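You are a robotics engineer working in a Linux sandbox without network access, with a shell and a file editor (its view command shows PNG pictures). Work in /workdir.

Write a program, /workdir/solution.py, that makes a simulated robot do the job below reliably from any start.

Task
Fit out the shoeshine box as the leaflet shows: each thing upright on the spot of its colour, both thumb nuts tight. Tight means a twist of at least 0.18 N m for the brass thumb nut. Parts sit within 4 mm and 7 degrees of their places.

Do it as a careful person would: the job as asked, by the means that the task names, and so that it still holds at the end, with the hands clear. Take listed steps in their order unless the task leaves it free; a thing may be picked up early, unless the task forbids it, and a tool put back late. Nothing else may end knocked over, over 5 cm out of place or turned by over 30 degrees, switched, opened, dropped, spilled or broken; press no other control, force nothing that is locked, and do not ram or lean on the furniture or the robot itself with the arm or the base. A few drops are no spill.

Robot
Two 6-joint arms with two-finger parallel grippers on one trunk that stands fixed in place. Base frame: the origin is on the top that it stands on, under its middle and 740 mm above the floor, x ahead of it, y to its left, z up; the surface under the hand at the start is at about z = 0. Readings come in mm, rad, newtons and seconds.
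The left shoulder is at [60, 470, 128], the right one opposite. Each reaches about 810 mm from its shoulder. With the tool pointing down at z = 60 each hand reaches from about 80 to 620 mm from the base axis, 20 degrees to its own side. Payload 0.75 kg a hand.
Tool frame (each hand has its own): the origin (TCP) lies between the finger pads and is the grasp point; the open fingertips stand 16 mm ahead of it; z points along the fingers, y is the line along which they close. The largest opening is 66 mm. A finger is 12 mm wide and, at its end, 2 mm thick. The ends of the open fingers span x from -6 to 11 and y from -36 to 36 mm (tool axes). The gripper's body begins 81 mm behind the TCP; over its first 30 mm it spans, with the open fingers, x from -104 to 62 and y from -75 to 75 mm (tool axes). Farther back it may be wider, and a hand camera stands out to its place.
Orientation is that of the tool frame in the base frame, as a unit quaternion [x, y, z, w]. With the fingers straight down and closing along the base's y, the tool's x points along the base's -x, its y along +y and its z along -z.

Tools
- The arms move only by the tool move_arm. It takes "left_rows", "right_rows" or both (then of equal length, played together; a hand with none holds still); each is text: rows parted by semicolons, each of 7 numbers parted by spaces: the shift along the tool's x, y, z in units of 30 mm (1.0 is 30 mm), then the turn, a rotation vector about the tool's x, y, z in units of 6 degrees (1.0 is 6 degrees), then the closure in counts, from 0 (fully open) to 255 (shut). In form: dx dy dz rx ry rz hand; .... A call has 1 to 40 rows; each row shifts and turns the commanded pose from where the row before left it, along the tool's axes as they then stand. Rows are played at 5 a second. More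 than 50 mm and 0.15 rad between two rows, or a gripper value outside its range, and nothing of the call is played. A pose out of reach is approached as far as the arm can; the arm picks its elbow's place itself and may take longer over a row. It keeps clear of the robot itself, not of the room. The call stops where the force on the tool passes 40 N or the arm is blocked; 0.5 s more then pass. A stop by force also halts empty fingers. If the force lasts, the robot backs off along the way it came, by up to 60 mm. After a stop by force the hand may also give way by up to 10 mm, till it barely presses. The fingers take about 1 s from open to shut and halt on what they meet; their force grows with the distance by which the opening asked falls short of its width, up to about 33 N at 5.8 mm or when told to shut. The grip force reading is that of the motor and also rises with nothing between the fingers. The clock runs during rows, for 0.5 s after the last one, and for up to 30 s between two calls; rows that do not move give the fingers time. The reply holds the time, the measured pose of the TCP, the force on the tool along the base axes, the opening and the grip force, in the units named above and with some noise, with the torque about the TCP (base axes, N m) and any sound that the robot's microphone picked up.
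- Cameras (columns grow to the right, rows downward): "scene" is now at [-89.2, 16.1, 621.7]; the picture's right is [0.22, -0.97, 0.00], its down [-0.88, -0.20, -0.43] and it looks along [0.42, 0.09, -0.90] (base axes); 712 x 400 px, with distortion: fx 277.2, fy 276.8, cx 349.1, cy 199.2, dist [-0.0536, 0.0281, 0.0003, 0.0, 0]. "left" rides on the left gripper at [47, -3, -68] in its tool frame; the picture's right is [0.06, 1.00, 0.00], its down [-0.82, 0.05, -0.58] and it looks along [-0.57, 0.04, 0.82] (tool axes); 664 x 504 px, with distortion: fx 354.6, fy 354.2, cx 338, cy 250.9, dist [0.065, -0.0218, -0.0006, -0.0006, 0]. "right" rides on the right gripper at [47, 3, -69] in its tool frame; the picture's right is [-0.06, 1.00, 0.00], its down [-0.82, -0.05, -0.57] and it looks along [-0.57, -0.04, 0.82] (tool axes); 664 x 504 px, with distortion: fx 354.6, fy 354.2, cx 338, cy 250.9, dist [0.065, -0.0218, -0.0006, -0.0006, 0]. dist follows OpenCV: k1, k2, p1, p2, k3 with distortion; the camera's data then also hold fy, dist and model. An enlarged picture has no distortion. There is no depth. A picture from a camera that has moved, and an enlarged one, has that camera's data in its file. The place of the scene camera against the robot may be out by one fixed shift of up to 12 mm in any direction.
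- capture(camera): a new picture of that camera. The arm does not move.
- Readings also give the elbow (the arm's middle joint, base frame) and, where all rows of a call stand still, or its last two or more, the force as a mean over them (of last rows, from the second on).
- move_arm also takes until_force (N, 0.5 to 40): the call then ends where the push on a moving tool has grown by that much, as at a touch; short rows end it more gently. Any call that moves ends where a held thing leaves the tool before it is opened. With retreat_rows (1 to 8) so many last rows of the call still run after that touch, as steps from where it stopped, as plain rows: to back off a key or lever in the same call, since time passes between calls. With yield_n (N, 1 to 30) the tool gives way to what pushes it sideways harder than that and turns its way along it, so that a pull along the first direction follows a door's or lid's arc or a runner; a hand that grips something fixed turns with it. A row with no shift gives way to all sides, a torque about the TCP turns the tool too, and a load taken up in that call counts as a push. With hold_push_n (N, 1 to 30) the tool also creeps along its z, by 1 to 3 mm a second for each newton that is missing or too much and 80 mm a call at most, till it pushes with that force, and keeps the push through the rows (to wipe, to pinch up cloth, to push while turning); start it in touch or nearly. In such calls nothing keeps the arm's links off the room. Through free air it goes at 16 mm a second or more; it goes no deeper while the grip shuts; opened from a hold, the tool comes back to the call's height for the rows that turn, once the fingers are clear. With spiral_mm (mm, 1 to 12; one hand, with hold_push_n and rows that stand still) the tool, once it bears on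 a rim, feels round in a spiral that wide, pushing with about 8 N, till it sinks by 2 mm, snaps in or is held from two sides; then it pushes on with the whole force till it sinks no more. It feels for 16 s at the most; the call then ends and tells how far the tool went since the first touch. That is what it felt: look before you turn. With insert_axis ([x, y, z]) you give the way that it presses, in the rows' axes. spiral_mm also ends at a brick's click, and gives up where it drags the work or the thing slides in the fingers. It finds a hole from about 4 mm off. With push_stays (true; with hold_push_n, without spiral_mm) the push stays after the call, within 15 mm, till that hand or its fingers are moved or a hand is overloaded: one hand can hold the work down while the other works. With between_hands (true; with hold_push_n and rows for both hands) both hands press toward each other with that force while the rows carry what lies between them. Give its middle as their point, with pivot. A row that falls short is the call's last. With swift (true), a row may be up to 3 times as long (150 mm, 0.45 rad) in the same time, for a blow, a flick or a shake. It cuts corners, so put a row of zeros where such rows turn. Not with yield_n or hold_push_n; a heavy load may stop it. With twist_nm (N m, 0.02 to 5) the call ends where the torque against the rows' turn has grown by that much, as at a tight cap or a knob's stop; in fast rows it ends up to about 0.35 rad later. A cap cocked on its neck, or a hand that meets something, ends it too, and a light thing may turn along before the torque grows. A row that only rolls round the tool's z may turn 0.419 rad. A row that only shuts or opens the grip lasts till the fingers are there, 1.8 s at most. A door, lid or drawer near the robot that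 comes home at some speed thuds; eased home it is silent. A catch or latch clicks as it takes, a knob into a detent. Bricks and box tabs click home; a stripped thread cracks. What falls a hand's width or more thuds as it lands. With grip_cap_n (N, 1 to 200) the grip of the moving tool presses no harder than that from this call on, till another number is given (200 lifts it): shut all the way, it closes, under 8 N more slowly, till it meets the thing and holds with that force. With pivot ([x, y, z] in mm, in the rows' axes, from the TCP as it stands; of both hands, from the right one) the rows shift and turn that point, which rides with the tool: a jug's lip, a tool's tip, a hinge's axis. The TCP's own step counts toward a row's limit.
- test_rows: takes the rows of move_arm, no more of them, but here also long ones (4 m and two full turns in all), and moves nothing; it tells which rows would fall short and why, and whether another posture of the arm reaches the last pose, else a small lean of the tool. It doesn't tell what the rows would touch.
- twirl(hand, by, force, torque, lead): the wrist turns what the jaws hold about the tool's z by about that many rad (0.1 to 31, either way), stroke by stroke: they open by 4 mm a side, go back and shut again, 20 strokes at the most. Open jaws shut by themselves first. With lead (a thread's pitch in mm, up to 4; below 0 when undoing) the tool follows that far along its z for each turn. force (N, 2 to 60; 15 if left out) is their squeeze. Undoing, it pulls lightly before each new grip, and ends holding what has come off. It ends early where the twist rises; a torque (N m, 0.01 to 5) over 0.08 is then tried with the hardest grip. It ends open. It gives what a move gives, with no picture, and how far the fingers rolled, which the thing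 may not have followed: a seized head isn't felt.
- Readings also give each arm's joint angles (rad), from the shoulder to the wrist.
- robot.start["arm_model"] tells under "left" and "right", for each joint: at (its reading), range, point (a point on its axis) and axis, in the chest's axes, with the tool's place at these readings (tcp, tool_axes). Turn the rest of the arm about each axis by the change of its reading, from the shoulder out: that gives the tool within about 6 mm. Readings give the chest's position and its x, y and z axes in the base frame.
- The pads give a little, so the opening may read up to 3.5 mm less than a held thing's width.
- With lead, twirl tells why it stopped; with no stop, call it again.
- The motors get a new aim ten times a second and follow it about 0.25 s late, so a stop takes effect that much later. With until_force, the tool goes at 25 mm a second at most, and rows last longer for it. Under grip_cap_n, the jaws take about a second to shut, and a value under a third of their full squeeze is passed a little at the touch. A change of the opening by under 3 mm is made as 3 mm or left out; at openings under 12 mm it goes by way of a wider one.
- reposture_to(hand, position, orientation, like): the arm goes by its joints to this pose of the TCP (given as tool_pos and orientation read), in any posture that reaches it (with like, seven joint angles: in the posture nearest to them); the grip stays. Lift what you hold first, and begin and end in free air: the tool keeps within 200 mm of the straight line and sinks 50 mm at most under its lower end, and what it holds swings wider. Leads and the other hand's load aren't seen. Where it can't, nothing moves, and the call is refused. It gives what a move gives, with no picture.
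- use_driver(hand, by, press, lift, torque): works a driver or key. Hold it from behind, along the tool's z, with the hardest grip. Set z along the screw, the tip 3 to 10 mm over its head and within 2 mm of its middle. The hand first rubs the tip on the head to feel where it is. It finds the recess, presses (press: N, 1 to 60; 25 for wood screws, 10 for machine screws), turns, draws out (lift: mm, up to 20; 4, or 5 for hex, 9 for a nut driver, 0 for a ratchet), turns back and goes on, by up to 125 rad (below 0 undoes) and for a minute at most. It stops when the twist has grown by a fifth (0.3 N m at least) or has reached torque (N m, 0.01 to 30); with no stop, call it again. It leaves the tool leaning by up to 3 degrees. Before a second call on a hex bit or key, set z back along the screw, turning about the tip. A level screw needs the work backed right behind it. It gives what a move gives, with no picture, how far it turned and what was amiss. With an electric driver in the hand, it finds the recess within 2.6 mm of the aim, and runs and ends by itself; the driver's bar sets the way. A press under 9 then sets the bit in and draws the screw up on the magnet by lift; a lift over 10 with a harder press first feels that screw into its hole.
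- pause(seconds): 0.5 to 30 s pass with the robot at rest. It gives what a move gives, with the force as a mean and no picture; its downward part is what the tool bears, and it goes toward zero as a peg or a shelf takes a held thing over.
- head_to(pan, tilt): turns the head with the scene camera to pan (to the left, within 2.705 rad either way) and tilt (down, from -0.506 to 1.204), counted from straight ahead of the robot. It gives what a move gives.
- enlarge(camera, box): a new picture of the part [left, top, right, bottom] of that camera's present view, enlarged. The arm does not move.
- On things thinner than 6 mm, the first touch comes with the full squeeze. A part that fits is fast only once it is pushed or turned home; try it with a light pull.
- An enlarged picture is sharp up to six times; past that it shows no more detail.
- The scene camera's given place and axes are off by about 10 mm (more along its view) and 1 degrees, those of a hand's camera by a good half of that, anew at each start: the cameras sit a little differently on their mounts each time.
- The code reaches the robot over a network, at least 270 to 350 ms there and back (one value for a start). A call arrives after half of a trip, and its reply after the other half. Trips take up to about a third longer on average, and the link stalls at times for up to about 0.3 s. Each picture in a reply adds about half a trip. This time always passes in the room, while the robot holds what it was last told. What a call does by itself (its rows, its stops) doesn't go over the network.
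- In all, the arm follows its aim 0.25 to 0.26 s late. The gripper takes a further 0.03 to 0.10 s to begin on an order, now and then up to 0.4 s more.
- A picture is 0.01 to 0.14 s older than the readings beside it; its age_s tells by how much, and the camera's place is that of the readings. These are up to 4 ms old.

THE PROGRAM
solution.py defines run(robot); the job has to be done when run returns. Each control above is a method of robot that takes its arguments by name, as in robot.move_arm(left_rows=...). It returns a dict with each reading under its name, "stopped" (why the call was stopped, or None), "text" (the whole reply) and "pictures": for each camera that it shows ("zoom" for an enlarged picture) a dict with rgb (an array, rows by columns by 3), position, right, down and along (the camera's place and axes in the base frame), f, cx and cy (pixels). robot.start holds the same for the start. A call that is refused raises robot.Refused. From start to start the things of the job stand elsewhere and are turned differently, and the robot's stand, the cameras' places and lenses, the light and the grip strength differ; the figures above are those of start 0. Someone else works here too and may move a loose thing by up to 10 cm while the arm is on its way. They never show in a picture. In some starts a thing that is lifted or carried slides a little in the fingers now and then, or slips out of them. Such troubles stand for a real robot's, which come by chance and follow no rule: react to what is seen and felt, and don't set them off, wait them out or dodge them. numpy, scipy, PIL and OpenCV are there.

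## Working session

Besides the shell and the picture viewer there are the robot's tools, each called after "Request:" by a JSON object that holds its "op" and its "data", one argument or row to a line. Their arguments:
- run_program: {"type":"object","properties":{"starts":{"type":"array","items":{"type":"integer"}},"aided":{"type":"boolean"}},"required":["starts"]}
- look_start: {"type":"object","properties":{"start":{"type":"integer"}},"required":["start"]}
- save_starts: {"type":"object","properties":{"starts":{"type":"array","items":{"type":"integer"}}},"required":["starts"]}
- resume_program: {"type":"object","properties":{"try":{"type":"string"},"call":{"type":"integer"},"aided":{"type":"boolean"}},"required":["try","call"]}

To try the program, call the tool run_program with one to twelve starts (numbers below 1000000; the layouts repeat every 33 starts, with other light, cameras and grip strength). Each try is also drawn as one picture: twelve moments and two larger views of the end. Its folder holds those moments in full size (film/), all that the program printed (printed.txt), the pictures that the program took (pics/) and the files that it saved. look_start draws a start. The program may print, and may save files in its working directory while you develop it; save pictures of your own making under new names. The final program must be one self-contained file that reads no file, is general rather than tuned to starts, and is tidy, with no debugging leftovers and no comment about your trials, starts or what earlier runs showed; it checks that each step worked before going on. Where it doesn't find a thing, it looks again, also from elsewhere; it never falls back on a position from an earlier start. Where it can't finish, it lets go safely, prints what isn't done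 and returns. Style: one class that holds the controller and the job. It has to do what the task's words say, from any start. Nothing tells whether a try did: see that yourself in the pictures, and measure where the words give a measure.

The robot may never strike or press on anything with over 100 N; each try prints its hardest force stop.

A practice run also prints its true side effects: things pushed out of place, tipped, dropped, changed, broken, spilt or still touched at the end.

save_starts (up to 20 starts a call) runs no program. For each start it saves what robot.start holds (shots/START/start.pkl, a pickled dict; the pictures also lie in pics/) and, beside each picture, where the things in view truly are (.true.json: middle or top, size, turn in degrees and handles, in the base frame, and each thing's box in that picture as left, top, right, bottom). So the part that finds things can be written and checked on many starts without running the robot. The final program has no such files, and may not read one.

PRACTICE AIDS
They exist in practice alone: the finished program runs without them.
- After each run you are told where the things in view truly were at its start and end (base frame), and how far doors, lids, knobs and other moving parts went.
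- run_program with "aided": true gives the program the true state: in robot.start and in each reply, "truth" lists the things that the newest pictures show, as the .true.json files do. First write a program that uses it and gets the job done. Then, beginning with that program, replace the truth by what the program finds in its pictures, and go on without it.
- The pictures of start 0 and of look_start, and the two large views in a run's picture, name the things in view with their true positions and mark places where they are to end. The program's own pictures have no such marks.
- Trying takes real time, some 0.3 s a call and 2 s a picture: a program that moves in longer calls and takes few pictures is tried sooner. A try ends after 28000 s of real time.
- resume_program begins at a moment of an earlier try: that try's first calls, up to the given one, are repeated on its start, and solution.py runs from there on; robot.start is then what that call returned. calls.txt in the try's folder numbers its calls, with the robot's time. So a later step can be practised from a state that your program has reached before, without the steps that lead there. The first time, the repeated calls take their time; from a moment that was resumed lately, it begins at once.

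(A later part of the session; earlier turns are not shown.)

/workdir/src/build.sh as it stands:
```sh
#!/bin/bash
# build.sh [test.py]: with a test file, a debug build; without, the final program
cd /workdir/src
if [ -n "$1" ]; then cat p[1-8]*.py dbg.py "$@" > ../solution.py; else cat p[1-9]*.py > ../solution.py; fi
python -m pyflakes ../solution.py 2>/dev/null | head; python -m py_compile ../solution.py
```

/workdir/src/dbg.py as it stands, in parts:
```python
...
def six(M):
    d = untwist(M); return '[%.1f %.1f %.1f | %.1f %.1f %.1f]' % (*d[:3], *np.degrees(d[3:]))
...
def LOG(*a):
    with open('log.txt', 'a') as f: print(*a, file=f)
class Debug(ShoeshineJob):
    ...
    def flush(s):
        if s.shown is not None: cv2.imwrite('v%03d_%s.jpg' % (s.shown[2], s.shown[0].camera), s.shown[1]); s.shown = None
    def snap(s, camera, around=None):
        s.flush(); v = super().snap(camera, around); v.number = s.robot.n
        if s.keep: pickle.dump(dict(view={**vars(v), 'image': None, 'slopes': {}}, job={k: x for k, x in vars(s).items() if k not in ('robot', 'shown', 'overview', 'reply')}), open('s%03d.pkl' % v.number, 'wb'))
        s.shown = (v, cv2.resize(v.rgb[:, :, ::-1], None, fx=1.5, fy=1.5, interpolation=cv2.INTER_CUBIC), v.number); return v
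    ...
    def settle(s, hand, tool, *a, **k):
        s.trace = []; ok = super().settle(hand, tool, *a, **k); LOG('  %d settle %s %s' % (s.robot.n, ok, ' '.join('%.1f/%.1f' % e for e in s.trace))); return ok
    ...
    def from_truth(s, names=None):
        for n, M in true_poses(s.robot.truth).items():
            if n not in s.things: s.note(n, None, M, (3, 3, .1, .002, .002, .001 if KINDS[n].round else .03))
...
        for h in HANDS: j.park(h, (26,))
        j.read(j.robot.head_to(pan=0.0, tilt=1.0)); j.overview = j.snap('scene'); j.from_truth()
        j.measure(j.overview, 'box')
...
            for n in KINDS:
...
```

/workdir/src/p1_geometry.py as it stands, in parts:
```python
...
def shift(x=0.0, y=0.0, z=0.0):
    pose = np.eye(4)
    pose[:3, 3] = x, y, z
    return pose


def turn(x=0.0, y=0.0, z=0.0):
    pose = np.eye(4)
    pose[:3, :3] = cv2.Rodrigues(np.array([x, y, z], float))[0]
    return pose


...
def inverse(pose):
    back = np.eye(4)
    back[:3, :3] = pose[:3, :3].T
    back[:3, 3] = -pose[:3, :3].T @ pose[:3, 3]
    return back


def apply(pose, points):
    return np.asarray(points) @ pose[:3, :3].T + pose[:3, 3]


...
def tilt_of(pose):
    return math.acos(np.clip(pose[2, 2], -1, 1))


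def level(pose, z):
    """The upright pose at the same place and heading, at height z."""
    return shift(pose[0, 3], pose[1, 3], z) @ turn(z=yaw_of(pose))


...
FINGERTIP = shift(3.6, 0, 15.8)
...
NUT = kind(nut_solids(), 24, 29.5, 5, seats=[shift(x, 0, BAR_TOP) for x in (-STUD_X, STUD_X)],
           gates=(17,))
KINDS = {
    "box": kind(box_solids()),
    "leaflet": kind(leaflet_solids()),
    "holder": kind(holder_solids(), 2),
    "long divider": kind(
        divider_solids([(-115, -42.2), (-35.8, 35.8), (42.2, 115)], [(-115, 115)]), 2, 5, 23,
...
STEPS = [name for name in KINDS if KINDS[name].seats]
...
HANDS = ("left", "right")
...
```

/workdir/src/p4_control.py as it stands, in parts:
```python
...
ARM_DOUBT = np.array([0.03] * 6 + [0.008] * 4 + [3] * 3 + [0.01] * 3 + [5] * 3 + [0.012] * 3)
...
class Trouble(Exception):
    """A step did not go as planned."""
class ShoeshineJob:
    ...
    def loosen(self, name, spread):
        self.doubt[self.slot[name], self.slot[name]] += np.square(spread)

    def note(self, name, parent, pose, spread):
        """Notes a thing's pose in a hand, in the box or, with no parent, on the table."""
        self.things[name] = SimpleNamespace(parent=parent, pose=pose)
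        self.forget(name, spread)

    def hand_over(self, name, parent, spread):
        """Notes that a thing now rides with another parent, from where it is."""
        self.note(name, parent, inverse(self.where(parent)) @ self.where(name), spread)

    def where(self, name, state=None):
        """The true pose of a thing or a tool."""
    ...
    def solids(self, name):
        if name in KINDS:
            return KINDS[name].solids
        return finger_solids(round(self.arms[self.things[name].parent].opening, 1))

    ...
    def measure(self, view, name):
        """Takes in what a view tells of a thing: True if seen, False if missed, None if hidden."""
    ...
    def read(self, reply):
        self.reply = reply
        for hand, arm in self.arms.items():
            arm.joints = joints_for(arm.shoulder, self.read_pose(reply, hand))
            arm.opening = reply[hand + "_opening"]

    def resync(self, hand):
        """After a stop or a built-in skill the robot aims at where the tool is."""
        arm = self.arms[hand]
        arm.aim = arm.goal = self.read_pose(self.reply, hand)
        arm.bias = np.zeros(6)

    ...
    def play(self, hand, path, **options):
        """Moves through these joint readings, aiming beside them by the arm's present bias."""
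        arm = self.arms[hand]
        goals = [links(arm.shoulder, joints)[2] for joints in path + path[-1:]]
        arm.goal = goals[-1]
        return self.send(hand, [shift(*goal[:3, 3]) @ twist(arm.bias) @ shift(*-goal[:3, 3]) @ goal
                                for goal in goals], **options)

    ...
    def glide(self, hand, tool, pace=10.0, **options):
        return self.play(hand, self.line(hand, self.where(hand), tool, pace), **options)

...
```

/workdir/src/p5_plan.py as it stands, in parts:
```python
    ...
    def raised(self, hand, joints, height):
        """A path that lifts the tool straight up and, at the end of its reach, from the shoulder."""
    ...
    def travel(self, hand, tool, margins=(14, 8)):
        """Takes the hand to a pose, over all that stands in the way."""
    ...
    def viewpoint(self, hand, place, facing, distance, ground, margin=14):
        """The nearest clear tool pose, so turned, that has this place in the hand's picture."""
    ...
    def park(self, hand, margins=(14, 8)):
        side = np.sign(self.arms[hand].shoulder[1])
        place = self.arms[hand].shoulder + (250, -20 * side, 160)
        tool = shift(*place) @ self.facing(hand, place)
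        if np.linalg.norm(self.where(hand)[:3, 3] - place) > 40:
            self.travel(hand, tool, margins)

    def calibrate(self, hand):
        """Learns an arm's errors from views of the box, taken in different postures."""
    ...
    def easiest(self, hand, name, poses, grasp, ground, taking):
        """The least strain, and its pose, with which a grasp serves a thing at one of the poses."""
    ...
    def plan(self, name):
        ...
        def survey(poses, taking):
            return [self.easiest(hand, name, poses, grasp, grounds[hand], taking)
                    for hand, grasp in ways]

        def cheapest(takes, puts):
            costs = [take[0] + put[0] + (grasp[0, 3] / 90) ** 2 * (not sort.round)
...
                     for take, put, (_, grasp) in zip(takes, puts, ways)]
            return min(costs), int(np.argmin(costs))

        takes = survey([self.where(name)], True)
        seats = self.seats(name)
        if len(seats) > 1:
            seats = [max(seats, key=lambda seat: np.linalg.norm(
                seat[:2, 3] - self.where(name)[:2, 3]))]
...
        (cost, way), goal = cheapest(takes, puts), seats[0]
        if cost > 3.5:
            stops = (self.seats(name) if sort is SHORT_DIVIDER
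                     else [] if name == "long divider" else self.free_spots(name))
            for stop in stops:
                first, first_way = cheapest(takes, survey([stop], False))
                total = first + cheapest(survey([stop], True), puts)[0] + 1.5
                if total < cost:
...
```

```bash
cd /workdir/src; cat > p6_job.py <<'E'
    # ------------------------------------------------------------------------ handling

    def outline(self, *names):
        return np.vstack([apply(self.where(name), body.corners)
                          for name in names for body in self.solids(name)])

    def inspect(self, hand, name, facing):
        """Looks at a thing from close by; True if it is where it was thought to be."""
        place = apply(self.where(name), (0, 0, KINDS[name].top / 2))
        ground = self.ground(hand)
        facings = [facing] + [self.facing(hand, place, 0, lean) for lean in (0.1, 0.35, 0.6)]
        tools = (self.viewpoint(hand, place, turned, 190, ground) for turned in facings)
        tool = next((tool for tool in tools if tool is not None), None)
        if tool is None:
            return None
        self.set_opening(hand, 66, wait=False)
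        self.travel(hand, tool)
        return self.measure(self.snap(hand), name)

    def fetch(self, name, plan):
        """Grips a thing and lifts it."""
        hand, sort = plan.hand, KINDS[name]
        arm = self.arms[hand]
        self.loosen(name, (2, 2, 0, 0, 0, 0.01 * (not sort.round)))
        facing = self.where(name) @ plan.grasp
        facing[:3, 3] = 0
        if self.inspect(hand, name, facing) is False:
            raise Trouble(f"the {name} is not where it was")
        rise = shift(z=sort.top - sort.tip + 12)
        self.set_opening(hand, sort.width + 12, wait=False)
        self.travel(hand, rise @ self.where(name) @ plan.grasp, (8, 4))
        if self.measure(self.snap(hand), name) is False:
            raise Trouble(f"the {name} is not under the hand")
        tool = self.where(name) @ plan.grasp
        self.settle(hand, rise @ tool, 1.5, 4)
        if not self.lower(hand, tool):
            raise Trouble(f"the fingers met something at the {name}")
        self.settle(hand, tool, 1.2, 1.5)
        self.set_opening(hand, 0)
        if abs(arm.opening - sort.width + 1) > 5:
            raise Trouble(f"the fingers missed the {name}")
        self.hand_over(name, hand, (1, 0.7, 1, 0.025, 0.04, 0.02))
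        arm.held = name
        self.glide(hand, shift(z=32) @ self.where(hand))
        self.check_hold(hand)

    def check_hold(self, hand):
        """Makes sure that the hand still has its thing, and sees how it holds it."""
        arm = self.arms[hand]
        name = arm.held
        if arm.opening < KINDS[name].width - 4.5:
            raise Trouble(f"the {name} has slipped out")
        view = self.snap(hand)
        if self.measure(view, name) is False:
            self.loosen(name, (5, 0.5, 5, 0.02, 0.15, 0.02))
            if self.measure(view, name) is False:
                raise Trouble(f"the {name} has turned in the fingers")
        return view

    def put(self, name, hand, goal):
        """Sets the held thing down at a pose, in the box or on the table."""
        sort = KINDS[name]
        parent = "box" if goal[2, 3] > 1 else None
        gates = sort.gates if parent else (25,)
        grasp = inverse(self.where(name)) @ self.where(hand)
        cost, goal = self.easiest(hand, name, [goal], grasp, self.ground(hand), False)
        if cost == np.inf:
            raise Trouble(f"the {name} cannot be set down as it is held")
        seat = inverse(self.where(parent)) @ goal

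        def target(height):
            return (shift(z=height) @ self.where(parent) @ seat
                    @ inverse(self.where(name)) @ self.where(hand))

        fine = 0.6 if parent and sort.gates[-1] > 10 else 1.2
        self.travel(hand, target(gates[0] + 3))
        for gate, below in zip(gates, gates[1:] + (0,)):
            self.loosen(name, (0.5, 0.3, 0.5, 0.004, 0.01, 0.004))
            self.loosen("box", (0.5, 0.5, 0, 0, 0, 0.002))
            self.measure(self.check_hold(hand), "box")
            view = self.snap("scene", self.outline("box", name))
            self.measure(view, "box")
            self.measure(view, name)
            self.settle(hand, target(gate), fine)
            if not self.lower(hand, target(below), steer=below > 0 or fine > 1):
                if sort is NUT:
                    return
                raise Trouble(f"the {name} does not go in")

    def release(self, hand, parent):
        arm = self.arms[hand]
        name, arm.held = arm.held, None
        sort = KINDS[name]
        self.hand_over(name, parent, (1.5, 1.5, 1.5, 0.02, 0.02, 0.01))
        if parent is None:
            self.note(name, None, level(self.where(name), 0), (2, 2, 0.1, 0.002, 0.002, 0.02))
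        self.set_opening(hand, sort.width + 8)
        self.play(hand, self.raised(hand, arm.joints, sort.top - sort.tip + 20)[1:])

    def carry(self, name):
        for _ in range(3):
            plan = self.plan(name)
            self.park(HANDS[plan.hand == "left"])
            self.fetch(name, plan)
            self.put(name, plan.hand, plan.goal)
            if KINDS[name] is NUT and plan.direct:
                self.tighten(plan.hand)
            self.release(plan.hand, "box" if plan.goal[2, 3] > 1 else None)
            self.inspect(plan.hand, name, self.facing(plan.hand, plan.goal[:3, 3]))
            if plan.direct:
                self.done.append(name)
                return

    def tighten(self, hand):
        for _ in range(5):
            self.read(self.robot.twirl(hand=hand, by=12, force=15, torque=0.25, lead=1.25))
            self.resync(hand)

E
python - <<'E'
s=open('dbg.py').read()
s+='''    def plan(s, name):
        p = super().plan(name); LOG('== %d PLAN %s %s cost %.1f direct %s grasp %s' % (s.robot.n, name, p.hand, p.cost, p.direct, six(p.grasp))); return p
    def lower(s, hand, tool, *a, **k):
        s.trace = []; ok = super().lower(hand, tool, *a, **k); LOG('  %d lower %s %s f %s' % (s.robot.n, ok, ' '.join('%.1f/%.1f' % e for e in s.trace), s.reply[hand + '_contact_force'])); return ok
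    def set_opening(s, hand, opening, wait=True):
        super().set_opening(hand, opening, wait)
        if wait: LOG('  %d opening %.1f -> %.1f force %.1f' % (s.robot.n, opening, s.arms[hand].opening, s.reply[hand + '_grip_force']))
    def check_hold(s, hand):
        v = super().check_hold(hand); n = s.arms[hand].held; LOG('  in hand', six(inverse(s.where(n)) @ s.where(hand) @ FINGERTIP @ turn(y=np.pi)), 'opening', s.arms[hand].opening); return v
    def begin(j):
        j.robot.truth = j.robot.start['truth']; j.from_truth()
        for h in HANDS: j.park(h, (26,))
        j.read(j.robot.head_to(pan=0.0, tilt=1.0)); j.overview = j.snap('scene'); j.from_truth()
        j.measure(j.overview, 'box')
        j.measure(j.snap('scene', j.outline('box')), 'box')
        for y0, y1 in ((-620, -150), (-230, 230), (150, 620)):
            v = j.snap('scene', np.array(list(product((20, 600), (y0, y1), (0, 60)))))
            for n in KINDS:
                if n in j.things and y0 < j.where(n)[1, 3] < y1: j.measure(v, n)
        for h in HANDS[::-1]:
            LOG(h, 'calibrated', j.calibrate(h), j.state[j.slot[h]] / ARM_DOUBT); j.park(h)
'''
open('dbg.py','w').write(s)
s=open('p5_plan.py').read()
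s=s.replace('''(grasp[0, 3] / 90) ** 2 * (not sort.round)
''','''(grasp[0, 3] / 90) ** 2 * (not sort.round)
                     + 30 * (np.pi - tilt_of(grasp)) * (sort is NUT and puts is last)
''').replace("puts = survey(seats, False)","puts = last = survey(seats, False)")
open('p5_plan.py','w').write(s)
E
cat > t3.py <<'E'
def run(robot):
    j = Debug(robot); j.begin()
    try:
        for n in STEPS:
            j.carry(n); LOG('DONE', n, six(inverse(j.where('box')) @ j.where(n)))
    except Trouble as t: LOG('TROUBLE', j.robot.n, t); print(t)
    j.flush()
E
./build.sh t3.py
```

```text
(no output)
```

Request:
{"op": "run_program", "data": {
  "starts": [0,21],
  "aided": true
}}

```text
start 0: the program ran to its end; ended at 114 s after 42 calls; force stops 0; side effects: shine long is still touched; picture: runs/014_start0/film.png
truly, at the start (base frame, mm): shoeshine box middle [297.0, 81.0, 74.0], turned -83.0 degrees; long divider middle [266.0, 369.0, 34.0], turned -100.0 degrees; short divider middle [197.0, 380.0, 34.0], turned -100.0 degrees; short divider middle [231.0, 374.0, 34.0], turned -100.0 degrees; blue cleaner bottle middle [386.0, -298.0, 48.0], turned 89.0 degrees; white whitener bottle middle [352.0, -358.0, 48.0], turned -14.0 degrees; yellow dauber brush middle [231.0, -120.0, 39.0], turned 125.0 degrees; black cream jar middle [139.0, -281.0, 28.0], turned -74.0 degrees; red cream jar middle [179.0, -206.0, 28.0], turned 151.0 degrees; green cream jar middle [271.0, -255.0, 28.0], turned 126.0 degrees; bridge bar middle [144.0, 42.0, 12.0], turned -90.0 degrees; green footrest middle [433.0, 331.0, 11.0], turned 42.0 degrees; brass thumb nut middle [255.0, -382.0, 8.0], turned -102.0 degrees; brass thumb nut middle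 [495.0, -344.0, 8.0], turned 14.0 degrees; leaflet middle [573.0, -40.0, 133.0], turned -91.0 degrees; wooden divider holder middle [231.0, 374.0, 13.0], turned -100.0 degrees
truly, at the end (base frame, mm): shoeshine box middle [314.0, -165.0, 74.0], turned -95.0 degrees; long divider middle [308.0, 84.0, 138.0], turned -80.0 degrees; short divider middle [193.0, 382.0, 34.0], turned -100.0 degrees; short divider middle [227.0, 376.0, 34.0], turned -100.0 degrees; blue cleaner bottle middle [390.0, -311.0, 48.0], turned 100.0 degrees; white whitener bottle middle [352.0, -358.0, 48.0], turned -14.0 degrees; yellow dauber brush middle [219.0, -146.0, 39.0], turned 95.0 degrees; black cream jar middle [139.0, -281.0, 28.0], turned -74.0 degrees; red cream jar middle [179.0, -206.0, 28.0], turned 151.0 degrees; green cream jar middle [260.0, -307.0, 28.0], turned 112.0 degrees; bridge bar middle [144.0, 42.0, 12.0], turned -90.0 degrees; green footrest middle [433.0, 331.0, 11.0], turned 42.0 degrees; brass thumb nut middle [255.0, -382.0, 8.0], turned -102.0 degrees; brass thumb nut middle [495.0, -344.0, 8.0], turned 14.0 degrees; leaflet middle [573.0, -40.0, 133.0], turned -91.0 degrees; wooden divider holder middle [227.0, 376.0, 13.0], turned -100.0 degrees
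the long divider has turned in the fingers

start 21: the program ran to its end; ended at 146 s after 62 calls; force stops 0; side effects: shine long is still touched; picture: runs/014_start21/film.png
truly, at the start (base frame, mm): shoeshine box middle [323.0, 42.0, 74.0], turned -90.0 degrees; long divider middle [252.0, 341.0, 34.0], turned -100.0 degrees; short divider middle [183.0, 352.0, 34.0], turned -100.0 degrees; short divider middle [217.0, 346.0, 34.0], turned -100.0 degrees; blue cleaner bottle middle [481.0, -284.0, 48.0], turned 153.0 degrees; white whitener bottle middle [364.0, -334.0, 48.0], turned 134.0 degrees; yellow dauber brush middle [398.0, -144.0, 39.0], turned -45.0 degrees; black cream jar middle [215.0, -356.0, 28.0], turned 101.0 degrees; red cream jar middle [114.0, -96.0, 28.0], turned -167.0 degrees; green cream jar middle [299.0, -171.0, 28.0], turned -65.0 degrees; bridge bar middle [197.0, -44.0, 12.0], turned -93.0 degrees; green footrest middle [408.0, 255.0, 11.0], turned 177.0 degrees; brass thumb nut middle [194.0, -294.0, 8.0], turned 5.0 degrees; brass thumb nut middle [487.0, -350.0, 8.0], turned 132.0 degrees; leaflet middle [626.0, 36.0, 133.0], turned -88.0 degrees; wooden divider holder middle [217.0, 346.0, 13.0], turned -100.0 degrees
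truly, at the end (base frame, mm): shoeshine box middle [323.0, 42.0, 74.0], turned -90.0 degrees; long divider middle [324.0, 32.0, 87.0], turned -90.0 degrees; short divider middle [180.0, 353.0, 34.0], turned -99.0 degrees; short divider middle [214.0, 347.0, 34.0], turned -99.0 degrees; blue cleaner bottle middle [481.0, -284.0, 48.0], turned 153.0 degrees; white whitener bottle middle [364.0, -334.0, 48.0], turned 134.0 degrees; yellow dauber brush middle [398.0, -144.0, 39.0], turned -45.0 degrees; black cream jar middle [215.0, -356.0, 28.0], turned 101.0 degrees; red cream jar middle [114.0, -96.0, 28.0], turned -167.0 degrees; green cream jar middle [299.0, -171.0, 28.0], turned -65.0 degrees; bridge bar middle [197.0, -44.0, 12.0], turned -93.0 degrees; green footrest middle [408.0, 255.0, 11.0], turned 177.0 degrees; brass thumb nut middle [194.0, -294.0, 8.0], turned 5.0 degrees; brass thumb nut middle [487.0, -350.0, 8.0], turned 132.0 degrees; leaflet middle [626.0, 36.0, 133.0], turned -88.0 degrees; wooden divider holder middle [214.0, 347.0, 13.0], turned -99.0 degrees
the long divider does not go in
```

```bash
cd /workdir; ls; cat build.sh; wc -l src/*; cat runs/014_start0/log.txt | tail -80
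```

```text
__pycache__
dev
pics
runs
shots
solution.py
src
start0
tmp
    5 src/build.sh
   79 src/dbg.py
  377 src/p1_geometry.py
  212 src/p2_vision.py
  267 src/p4_control.py
  183 src/p5_plan.py
  118 src/p6_job.py
   25 src/t1.py
   21 src/t2.py
    7 src/t3.py
 1294 total
   4 scene sees box: share 0.91 n 573 surprise 0.6 move [2.7 4.3 -4.3 | 0.0 0.1 -0.6] sd [0.32 0.86 1.29] 0.21s
   5 scene sees box: share 0.96 n 1250 surprise 2.1 move [0.8 -0.8 0.1 | -0.2 -0.0 0.0] sd [0.07 0.21 0.31] 0.08s
   6 scene sees white bottle: share 0.42 n 67 surprise 0.5 move [3.0 1.7 -0.2 | 0.0 -0.0 0.3] sd [1.04 0.45 1.11] 0.09s
   6 scene sees blue bottle: share 0.94 n 67 surprise 1.7 move [0.9 -4.1 -0.9 | -0.2 -0.2 0.4] sd [0.44 0.76 0.94] 0.03s
   6 scene sees green jar: share 0.99 n 46 surprise 0.8 move [-0.6 0.2 -0.4 | -0.1 -0.0 0.0] sd [0.53 0.24 0.77] 0.03s
   6 scene sees red jar: share 0.94 n 37 surprise 0.7 move [0.3 0.5 0.2 | -0.0 -0.1 0.0] sd [0.43 0.18 0.69] 0.02s
   6 scene sees black jar: share 0.92 n 46 surprise 0.6 move [0.4 -0.6 0.3 | -0.1 0.0 0.0] sd [0.44 0.25 0.77] 0.03s
   6 scene sees nut 1: share 0.94 n 39 surprise 0.3 move [0.8 -0.6 0.2 | 0.0 -0.0 -0.0] sd [0.46 0.62 0.91] 0.02s
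   6 scene sees nut 2: share 0.94 n 37 surprise 0.4 move [0.8 -0.7 0.2 | -0.0 -0.0 -0.0] sd [0.79 0.78 0.99] 0.02s
   7 scene sees box: share 0.96 n 653 surprise 0.3 move [-0.1 -0.1 -0.1 | -0.0 -0.0 0.0] sd [0.14 0.22 0.3 ] 0.05s
   7 scene sees leaflet: share 1.00 n 121 surprise 5.6 move [-2.6 0.3 2.8 | 0.3 0.6 -0.1] sd [0.34 0.25 0.37] 0.06s
   7 scene sees brush: share 0.97 n 43 surprise 0.3 move [-0.4 0.5 -0.0 | 0.0 0.0 0.0] sd [0.3  0.27 0.45] 0.03s
   7 scene sees red jar: share 0.91 n 37 surprise 0.7 move [0.2 -0.1 0.1 | -0.0 -0.1 -0.0] sd [0.36 0.16 0.55] 0.01s
   7 scene sees bar: share 0.98 n 184 surprise 0.6 move [0.3 -0.2 0.2 | -0.0 0.0 -0.4] sd [0.21 0.18 0.4 ] 0.08s
   8 scene sees holder: share 0.61 n 165 surprise 1.2 move [3.7 0.1 0.0 | 0.0 0.0 0.2] sd [0.48 0.28 0.63] 0.08s
   8 scene sees long divider: share 0.55 n 123 surprise 1.4 move [2.9 -1.8 0.3 | 0.0 0.1 -0.8] sd [0.6  0.34 0.59] 0.05s
   8 scene sees short divider 1: share 0.71 n 67 surprise 0.6 move [-0.9 0.0 0.1 | -0.1 0.0 0.5] sd [0.56 0.28 0.63] 0.04s
   8 scene sees short divider 2: share 0.71 n 67 surprise 0.6 move [-1.2 0.6 -0.1 | 0.0 -0.0 0.6] sd [0.52 0.29 0.59] 0.03s
   8 scene sees footrest: share 0.93 n 129 surprise 0.4 move [-0.5 0.3 -0.1 | -0.0 0.0 0.1] sd [0.56 0.19 0.53] 0.06s
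   10 right sees right fingers: share 1.00 n 79 surprise 2.5 move [-9.6 3.4 7.2 | -0.2 0.2 -0.1] sd [0.04 0.06 0.12] 0.19s
   10 right sees box: share 0.91 n 660 surprise 1.1 move [5.2 -1.0 -3.5 | -1.6 0.4 -2.0] sd [0.24 0.2  0.32] 0.20s
   12 right sees right fingers: share 1.00 n 90 surprise 0.4 move [-0.0 -0.0 0.1 | 0.0 0.0 0.0] sd [0.04 0.05 0.11] 0.03s
   12 right sees box: share 0.95 n 555 surprise 1.9 move [2.9 2.4 -1.5 | 0.2 -0.3 -0.4] sd [0.17 0.28 0.24] 0.13s
   14 right sees right fingers: share 0.96 n 87 surprise 0.3 move [-0.0 -0.0 -0.0 | -0.0 0.0 -0.0] sd [0.05 0.05 0.1 ] 0.02s
   14 right sees box: share 0.96 n 516 surprise 1.9 move [-0.7 0.4 -0.0 | 0.0 0.0 -0.0] sd [0.23 0.1  0.17] 0.07s
right calibrated True [ 0.38 -0.03 -0.06 -1.08 -0.42 -0.76 -0.06 -0.13 -0.34  0.31 -1.03  0.02  0.8  -0.43  1.37  0.1  -0.76 -0.77 -2.27 -0.31 -0.17 -0.06]
   17 left sees left fingers: share 1.00 n 103 surprise 1.4 move [3.1 -0.1 -5.6 | 0.3 0.2 -0.0] sd [0.04 0.07 0.11] 0.19s
   17 left sees box: share 0.90 n 633 surprise 2.9 move [4.8 16.9 5.4 | 4.0 -0.3 -0.1] sd [0.24 0.17 0.31] 0.22s
   19 left sees left fingers: share 0.92 n 93 surprise 0.3 move [-0.0 -0.0 -0.0 | -0.0 -0.0 0.0] sd [0.04 0.06 0.12] 0.03s
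   19 left sees box: share 0.96 n 611 surprise 1.1 move [1.4 -0.0 0.8 | 0.2 -0.2 0.0] sd [0.1  0.17 0.24] 0.14s
   21 left sees left fingers: share 0.98 n 101 surprise 0.3 move [0.0 -0.0 0.0 | 0.0 0.0 0.0] sd [0.04 0.05 0.09] 0.03s
   21 left sees box: share 0.90 n 667 surprise 1.1 move [-0.2 -0.5 -0.0 | -0.1 0.0 -0.0] sd [0.1  0.12 0.23] 0.07s
   23 left sees left fingers: share 0.96 n 101 surprise 0.2 move [-0.0 0.0 0.0 | 0.0 0.0 0.0] sd [0.04 0.04 0.09] 0.03s
   23 left sees box: share 0.90 n 643 surprise 1.1 move [0.6 -0.1 -0.0 | 0.0 -0.1 0.0] sd [0.16 0.11 0.23] 0.08s
   25 left sees left fingers: share 0.99 n 99 surprise 0.1 move [0.0 -0.0 0.0 | 0.0 -0.0 0.0] sd [0.04 0.04 0.08] 0.02s
   25 left sees box: share 0.89 n 545 surprise 1.7 move [-0.1 -0.3 -0.8 | 0.1 0.1 -0.0] sd [0.2  0.09 0.15] 0.07s
   27 left sees left fingers: share 0.98 n 95 surprise 0.3 move [-0.0 -0.0 0.0 | 0.0 0.0 0.0] sd [0.04 0.03 0.08] 0.03s
   27 left sees box: share 0.94 n 591 surprise 2.0 move [0.7 -0.4 0.8 | 0.0 -0.1 0.0] sd [0.13 0.16 0.15] 0.08s
left calibrated True [ 0.75  0.11 -0.39 -2.04  1.24  0.87  0.05  0.18  0.12 -0.11  0.9   0.55  0.46 -0.14  0.77  0.25 -0.05 -0.19  1.27 -0.27  0.14  0.2 ]
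== 28 PLAN long divider left cost 0.3 direct True grasp [-16.4 0.0 38.8 | 0.0 180.0 -0.0]
   30 left sees long divider: share 0.57 n 119 surprise 1.4 move [-4.5 -1.6 -0.1 | -0.0 -0.0 0.6] sd [0.76 0.12 0.52] 0.12s
   32 left sees long divider: share 0.67 n 148 surprise 0.6 move [0.1 0.1 -0.1 | 0.0 -0.0 0.0] sd [0.51 0.11 0.48] 0.04s
  33 settle True 2.2/2.9 0.5/0.8
  37 lower True 0.5/33.8 1.1/22.5 0.8/10.6 0.9/4.2 0.9/0.8 f [0.0, -0.9, 2.0]
  37 settle True 0.9/0.8
  38 opening 0.0 -> 3.9 force 33.3
   40 left sees long divider: share 0.78 n 166 surprise 1.5 move [-0.8 -0.0 1.2 | 0.0 -0.3 0.0] sd [0.61 0.22 0.47] 0.12s
  in hand [-18.8 0.1 22.2 | -0.2 0.4 -0.2] opening 3.9
   42 left sees long divider: share 0.44 n 178 surprise 4.3 move [-0.3 0.5 -0.1 | -0.1 0.4 0.9] sd [0.6  0.24 0.53] 0.09s
   42 left sees long divider: share 0.29 n 195 surprise 1.8 move [-2.8 -0.4 2.6 | 1.4 7.6 -0.2] sd [1.47 0.53 0.92] 0.14s
TROUBLE 42 the long divider has turned in the fingerscat: build.sh: No such file or directory
```

```bash
cd /workdir; cat src/p1_geometry.py
```

```text
"""Fits out the shoeshine box as its leaflet shows.

Every thing has a small solid model whose edges are fitted to the pictures. One Kalman filter
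joins these fits into the places of the things and the errors of the arms and cameras. Grasps
and paths are planned over a height map of the table. Lengths are in mm, angles in rad, and a
pose is a 4 x 4 matrix.
"""
import math
from functools import lru_cache
from itertools import product
from types import SimpleNamespace

import cv2
import numpy as np
from scipy.spatial import ConvexHull
from scipy.spatial.transform import Rotation


# ---------------------------------------------------------------------------- poses

def shift(x=0.0, y=0.0, z=0.0):
    pose = np.eye(4)
    pose[:3, 3] = x, y, z
    return pose


def turn(x=0.0, y=0.0, z=0.0):
    pose = np.eye(4)
    pose[:3, :3] = cv2.Rodrigues(np.array([x, y, z], float))[0]
    return pose


def twist(six):
    """The pose with this shift and rotation vector."""
    pose = turn(*six[3:])
    pose[:3, 3] = six[:3]
    return pose


def untwist(pose):
    return np.r_[pose[:3, 3], Rotation.from_matrix(pose[:3, :3]).as_rotvec()]


def inverse(pose):
    back = np.eye(4)
    back[:3, :3] = pose[:3, :3].T
    back[:3, 3] = -pose[:3, :3].T @ pose[:3, 3]
    return back


def apply(pose, points):
    return np.asarray(points) @ pose[:3, :3].T + pose[:3, 3]


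def slerp(start, end, share):
    return start @ twist(share * untwist(inverse(start) @ end))


def yaw_of(pose):
    return math.atan2(pose[1, 0], pose[0, 0])


def tilt_of(pose):
    return math.acos(np.clip(pose[2, 2], -1, 1))


def level(pose, z):
    """The upright pose at the same place and heading, at height z."""
    return shift(pose[0, 3], pose[1, 3], z) @ turn(z=yaw_of(pose))


# ---------------------------------------------------------------------------- solids

COLOURS = dict(
    table=(150, 147, 137), dark=(95, 58, 40), floor=(150, 118, 80), light=(150, 112, 65),
    brass=(160, 120, 25), blue=(35, 80, 170), white=(195, 197, 210), yellow=(180, 145, 25),
    black=(35, 35, 40), red=(165, 40, 40), green=(45, 115, 55), sole=(38, 68, 62),
    hole=(25, 18, 14), robot=(28, 28, 30), rib=(40, 40, 42), paper=(190, 190, 195))


def solid(corners, colour, lines=(), rings=(), cone=None):
    """A convex body, with the lines, rings and round side that a camera may see as edges."""
    corners = np.array(corners, float)
    planes = np.unique(ConvexHull(corners).equations.round(6), axis=0)
    faces = planes[:, :3].copy()
    if cone:
        faces[:, 0], faces[:, 1] = np.hypot(faces[:, 0], faces[:, 1]), 0
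    middle = (corners.min(0) + corners.max(0)) / 2
    return SimpleNamespace(
        corners=corners, planes=planes, faces=faces, colour=COLOURS[colour], middle=middle,
        radius=np.linalg.norm(corners - middle, axis=1).max(),
        lines=[(corners[i], corners[j]) for i, j in lines], rings=rings, cone=cone)


def block(xs, ys, zs, colour):
    lines = [(i, i | bit) for i in range(8) for bit in (1, 2, 4) if not i & bit]
    return solid(list(product(xs, ys, zs)), colour, lines)


def cone(low, high, colour, x=0.0, y=0.0, rings=(0, 1), side=True):
    """An upright cone between two circles, each given as (radius, height)."""
    around = np.arange(32) * np.pi / 16
    circles = [(x, y, *low), (x, y, *high)]
    corners = [(x + 1.002 * r * np.cos(a), y + 1.002 * r * np.sin(a), z)
               for r, z in (low, high) for a in around]
    body = solid(corners, colour, rings=[circles[i] for i in rings], cone=circles)
    body.cone = circles if side else None
    return body


def disc(radius, z, colour, x=0.0, y=0.0):
    return cone((radius, z), (radius, z + 0.05), colour, x, y, rings=(1,), side=False)


def wedge(corners, colour, lines=()):
    """A wedge that rises from its first corner to its third, cut into steps for the height map."""
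    body = solid(corners, colour, lines)
    (low, y, foot), (high, _, top) = corners[0], corners[2]
    back = body.corners[:, 0].min()
    body.steps = [np.array(list(product((low + (high - low) * k / 20, back), (-y, y),
                                        [foot + (top - foot) * (k + 1) / 20]))) for k in range(20)]
    return body


def skin(solids, spacing, facing):
    """Points over those faces of the solids that do not look away from a direction."""
    points = []
    for body in solids:
        hull = ConvexHull(body.corners)
        for a, b, c in body.corners[hull.simplices[hull.equations[:, :3] @ facing > -0.3]]:
            n = int(max(np.linalg.norm([b - a, c - a, c - b], axis=1)) / spacing * 1.5) + 1
            i, j = np.nonzero(np.add.outer(np.arange(n + 1), np.arange(n + 1)) <= n)
            points.append(a + np.outer(i / n, b - a) + np.outer(j / n, c - a))
    points = np.vstack(points)
    thinned = points[np.unique(np.round(points / spacing), axis=0, return_index=True)[1]]
    return np.vstack([thinned] + [body.corners for body in solids if len(body.corners) < 20])


# ---------------------------------------------------------------------------- the things

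FLOOR, RIM, POST_TOP, STUD_TOP, STUD_X, SLOT_X = 12.0, 46.0, 122.0, 147.0, 126.0, 39.0
BAR_TOP = POST_TOP + 12
FINGERTIP = shift(3.6, 0, 15.8)
LEANS = (-0.45, -0.22, 0, 0.17, 0.34, 0.51, 0.68)
SPOTS = dict(blue=(-79, 35), white=(0, 35), yellow=(79, 35),
             black=(-79, -35), red=(0, -35), green=(79, -35))
SOLE = [(-84, 0), (-80.2, 11.3), (-67.4, 19.3), (-51.7, 21), (-26.3, 18.4), (0, 18.3),
        (25.7, 27.6), (43.9, 30.3), (61.3, 30.2), (74.8, 25.6), (82.5, 17), (84.8, 8.5),
        (74.4, -8.6), (62.3, -19.4), (42.9, -29.2), (26.2, -30.3), (-24.5, -23.1), (-66, -19.7),
        (-79.8, -12.1)]


def box_solids():
    solids = [block((-116, 116), (-68, 68), (4, FLOOR), "floor")]
    for s in (-1, 1):
        solids += [block((-124, 124), (68 * s, 76 * s), (4, RIM), "dark"),
                   block((116 * s, 124 * s), (-68, 68), (4, RIM), "dark"),
                   block((116 * s, 135.8 * s), (-19.8, 19.8), (FLOOR, POST_TOP), "dark"),
                   cone((4, POST_TOP), (4, STUD_TOP), "brass", STUD_X * s, rings=(), side=False)]
        for t in (-1, 1):
            solids.append(block((110 * s, 116 * s), (2.9 * t, 6.9 * t), (FLOOR, 42), "dark"))
            solids += [block((x + 2.9 * t, x + 6.9 * t), (62 * s, 68 * s), (FLOOR, 42), "dark")
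                       for x in (-SLOT_X, SLOT_X)]
    return solids + [disc(22, FLOOR, colour, *spot) for colour, spot in SPOTS.items()]


def holder_solids():
    return [block((-45, 45), (-45, 45), (0, 12), "dark")] + [
        block((-45, 45), (y + 2.8 * s, y + 8.3 * s), (12, 26), "dark")
        for y in (-35, 0, 35) for s in (-1, 1)]


def divider_solids(upper, lower):
    return ([block(xs, (-2.5, 2.5), (22, 44), "light") for xs in upper]
            + [block(xs, (-2.5, 2.5), (0, 22), "light") for xs in lower])


def bottle_solids(colour):
    return [cone((20, 0), (20, 69.5), colour), cone((20, 69.5), (10, 79), colour, rings=()),
            cone((12.7, 80), (12.7, 94.8), colour)]


def jar_solids(colour):
    return [cone((23, 0), (23, 32), colour, rings=(0,)),
            cone((23, 32), (20.5, 40), colour, rings=(), side=False),
            cone((22.3, 40), (22.3, 55.6), colour)]


def brush_solids():
    return [cone((16, 0), (15, 17), "black", rings=(), side=False),
            cone((17, 17), (17, 27.3), "yellow"),
            cone((17, 27.3), (8, 33), "yellow", rings=(), side=False),
            cone((8, 33), (8, 60), "yellow", rings=()),
            cone((8, 60), (10.2, 75), "yellow", rings=(1,))]


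def nut_solids():
    return [cone((9, 0), (9, 5.4), "brass", rings=(), side=False),
            cone((14.6, 5.4), (14.6, 16), "brass"), disc(4.15, 16, "hole")]


def bar_solids():
    solids = [block((-140, 140), (-15.9, 15.9), (0, 12), "dark")]
    for s in (-1, 1):
        solids += [disc(4.65, 12, "hole", STUD_X * s),
                   cone((4, 12), (3.4, 23), "light", 35 * s, rings=(), side=False)]
    return solids


def footrest_solids():
    solids = []
    for part in ([16, 17, 18, 0, 1, 2, 3, 4], [4, 5, 15, 16], list(range(5, 16))):
        n = len(part)
        lines = [(i + k, (i + 1) % n + k) for i in range(n) for k in (0, n)
                 if (part[(i + 1) % n] - part[i]) % len(SOLE) == 1]
        solids.append(solid([(*SOLE[i], z) for z in (0, 12) for i in part], "sole", lines))
    return (solids + [disc(4.3, 12, "hole", x) for x in (-35, 35)]
            + [block((-49.9, -43.1), (-17.8, 17.8), (12, 21.6), "rib")]
            + [block((x - 2, x + 2), (-12.1, 20), (12, 13), "rib") for x in (8, 18, 48, 58)])


def leaflet_solids():
    corners = [(x, y, z) for y in (-210, 210) for x, z in ((0, 0), (-193, 0), (-153, 265))]
    return [wedge(corners, "paper", [(0, 3), (2, 5), (0, 2), (3, 5)])]


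def kind(solids, symmetry=1, width=0.0, tip=0.0, offsets=(0,), seats=(), gates=()):
    """What is known of a sort of thing.

    symmetry: how many turns about its upright leave it the same (24 stands for round);
    width, tip, offsets: its width in the grip, the fingertips' height and their places along it;
    seats: its places in the box; gates: heights over the seat where it has to be lined up.
    """
    return SimpleNamespace(
        solids=solids, width=width, tip=tip, offsets=offsets, seats=seats, gates=gates,
        grasps=[shift(offset, 0, tip + 5 * abs(math.sin(lean))) @ turn(z=flip) @ turn(y=np.pi - lean)
                @ inverse(FINGERTIP) for offset, lean, flip
                in product(offsets, LEANS, (0,) if symmetry > 1 else (0, np.pi))],
        turns=[turn(z=2 * np.pi * k / symmetry) for k in range(symmetry)], round=symmetry > 2,
        top=max(body.corners[:, 2].max() for body in solids),
        skin=skin(solids, 5, (0, 0, -1)) if seats else None)


def cell_kind(solids, colour, width, tip):
    return kind(solids, 24, width, tip, seats=[shift(*SPOTS[colour], FLOOR)], gates=(52, 9))


SHORT_DIVIDER = kind(divider_solids([(-67, 67)], [(-67, -3), (3, 67)]), 2, 5, 23,
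                     (-42, -33, -24, 24, 33, 42), gates=(48, 37),
                     seats=[shift(x, 0, FLOOR) @ turn(z=np.pi / 2) for x in (-SLOT_X, SLOT_X)])
NUT = kind(nut_solids(), 24, 29.5, 5, seats=[shift(x, 0, BAR_TOP) for x in (-STUD_X, STUD_X)],
           gates=(17,))
KINDS = {
    "box": kind(box_solids()),
    "leaflet": kind(leaflet_solids()),
    "holder": kind(holder_solids(), 2),
    "long divider": kind(
        divider_solids([(-115, -42.2), (-35.8, 35.8), (42.2, 115)], [(-115, 115)]), 2, 5, 23,
        (-60, -20, 0, 20, 60), [shift(z=FLOOR)], (114, 34)),
    "short divider 1": SHORT_DIVIDER,
    "short divider 2": SHORT_DIVIDER,
    "brush": cell_kind(brush_solids(), "yellow", 18, 52),
    "white bottle": cell_kind(bottle_solids("white"), "white", 40, 54),
    "blue bottle": cell_kind(bottle_solids("blue"), "blue", 40, 54),
    "green jar": cell_kind(jar_solids("green"), "green", 44.6, 41),
    "red jar": cell_kind(jar_solids("red"), "red", 44.6, 41),
    "black jar": cell_kind(jar_solids("black"), "black", 44.6, 41),
    "bar": kind(bar_solids(), 2, 32, 3, (-60, -15, 0, 15, 60), [shift(z=POST_TOP)], (29,)),
    "nut 1": NUT,
    "nut 2": NUT,
    "footrest": kind(footrest_solids(), 1, 43, 4, (-14,), [shift(z=BAR_TOP)], (15,)),
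}
STEPS = [name for name in KINDS if KINDS[name].seats]


# ---------------------------------------------------------------------------- the robot

HANDS = ("left", "right")
UPPER_ARM, FOREARM, WRIST = 305.9, 300.0, 199.7
LOWEST = np.array([-2.9, -1.5, 0.28, -1.6, 0.2, -2.95])
HIGHEST = np.array([2.9, 1.38, 2.8, 1.6, 2.14, 2.95])
LEVERS = np.array([600, 600, 450, 250, 250, 250])
CLOSURES = ((0, 5.6, 9.9, 22.1, 34.9, 49.9, 66), (255, 235, 215, 170, 120, 60, 0))
HAND_BODY = [block((-38, 30), (-76, 76), (-110, -81), "robot"),
             block((38, 62), (-14, 14), (-100, -71), "robot"),
             block((-114, -38), (-24, 24), (-140, -92), "robot"),
             block((-40, 32), (-32, 32), (-225, -110), "robot")]
LINK = [block((-33, 33), (-33, 33), (-20, 310), "robot")]
ARM_BASE = [cone((108, 0), (108, 16), "robot"), cone((74, 16), (74, 78), "robot"),
            cone((52, 78), (52, 165), "robot"), block((-210, -60), (-55, 55), (0, 70), "robot")]
POLE = [cone((56, 0), (56, 20), "robot"), cone((40, 20), (40, 130), "robot"),
        wedge([(x, y, z) for y in (-32, 32) for x, z in ((25, 130), (-40, 130), (-210, 560))],
              "robot")]


def links(shoulder, joints):
    """The frames of upper arm, forearm and tool; the z of each runs along its link."""
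    waist, lift, elbow, roll, pitch, spin = joints
    upper = shift(*shoulder) @ turn(z=waist) @ turn(y=lift)
    fore = upper @ shift(z=UPPER_ARM) @ turn(y=elbow)
    tool = fore @ shift(z=FOREARM) @ turn(z=roll) @ turn(y=pitch) @ turn(z=spin) @ shift(z=WRIST)
    return upper, fore, tool


def joints_for(shoulder, tool):
    """The joints, elbow up, that give this pose; beyond reach, those of the stretched arm."""
    x, y, z = tool[:3, 3] - WRIST * tool[:3, 2] - shoulder
    out = math.hypot(x, y)
    bend = (out * out + z * z - UPPER_ARM ** 2 - FOREARM ** 2) / (2 * UPPER_ARM * FOREARM)
    elbow = math.acos(max(-1.0, min(1.0, bend)))
    waist = math.atan2(y, x)
    lift = math.atan2(out, z) - math.atan2(FOREARM * math.sin(elbow),
                                           UPPER_ARM + FOREARM * math.cos(elbow))
    rest = (turn(z=waist) @ turn(y=lift + elbow)).T @ tool
    return np.array([waist, lift, elbow, math.atan2(rest[1, 2], rest[0, 2]),
                     math.acos(max(-1.0, min(1.0, rest[2, 2]))),
                     math.atan2(rest[2, 1], -rest[2, 0])])


def joint_errors(errors, joints):
    """How far the joints stand from their readings: offsets, and give under the arm's weight."""
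    upper, fore = math.sin(joints[1]), math.sin(joints[1] + joints[2])
    hand = math.sin(joints[1] + joints[2] + joints[4])
    return errors[:6] + (0, errors[6] * upper + errors[7] * fore, errors[8] * fore, 0,
                         errors[9] * hand, 0)


@lru_cache(maxsize=64)
def finger_solids(opening):
    sections = [((-1.35, 8.6), (-0.1, 1.5), 15.8), ((-19, 18.3), (4.9, 23.5), -33),
                ((-27, 26), (7.2, 27), -55), ((-27, 28), (9.7, 27), -81)]
    return [solid([(x, s * (opening / 2 + y), z) for xs, ys, z in sections
                   for x, y in product(xs, ys)], "robot", [(0, 2), (2, 3), (0, 4), (3, 7)])
            for s in (-1, 1)]


@lru_cache(maxsize=64)
def hand_skin(opening):
    return np.vstack([skin(finger_solids(opening), 3.5, (0, 0, 1)), skin(HAND_BODY, 7, (0, 0, 1))])


# ---------------------------------------------------------------------------- height map

MAP_CORNER, MAP_CELL, MAP_SHAPE = np.array([-260, -860]), 2.0, (860, 540)
MARGINS = (2, 4, 8, 14, 26)
WALL_X = 735


def height_maps(bodies):
    """How high things stand over each cell of the table, grown by each of the margins."""
    heights = np.full(MAP_SHAPE, -50, np.float32)
    parts = [apply(pose, corners) for pose, solids in bodies for body in solids
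             for corners in getattr(body, "steps", [body.corners])]
    for corners in sorted(parts, key=lambda corners: corners[:, 2].max()):
        cells = np.round((corners[:, :2] - MAP_CORNER) / MAP_CELL).astype(np.int32)
        cv2.fillConvexPoly(heights, cv2.convexHull(cells), float(corners[:, 2].max()))
    heights[:, int((WALL_X - MAP_CORNER[0]) / MAP_CELL):] = 1000
    sizes = [2 * int(margin / MAP_CELL) + 1 for margin in MARGINS]
    return [cv2.dilate(heights, cv2.getStructuringElement(cv2.MORPH_ELLIPSE, (size, size)))
            + 0.7 * margin for size, margin in zip(sizes, MARGINS)]


def clearance(maps, points, floor):
    """The widest margin that all points keep; 0 if they touch a thing or are under floor."""
    if points[:, 2].min() < floor:
        return 0
    cells = ((points[:, :2] - MAP_CORNER) / MAP_CELL + 0.5).astype(int)
    index = np.ravel_multi_index((cells[:, 1], cells[:, 0]), MAP_SHAPE, mode="clip")
    heights = points[:, 2]
    for margin, grown in zip(MARGINS[::-1], maps[::-1]):
        near = heights < grown.take(index)
        if not near.any():
            return margin
        index, heights = index[near], heights[near]
    return 0
```

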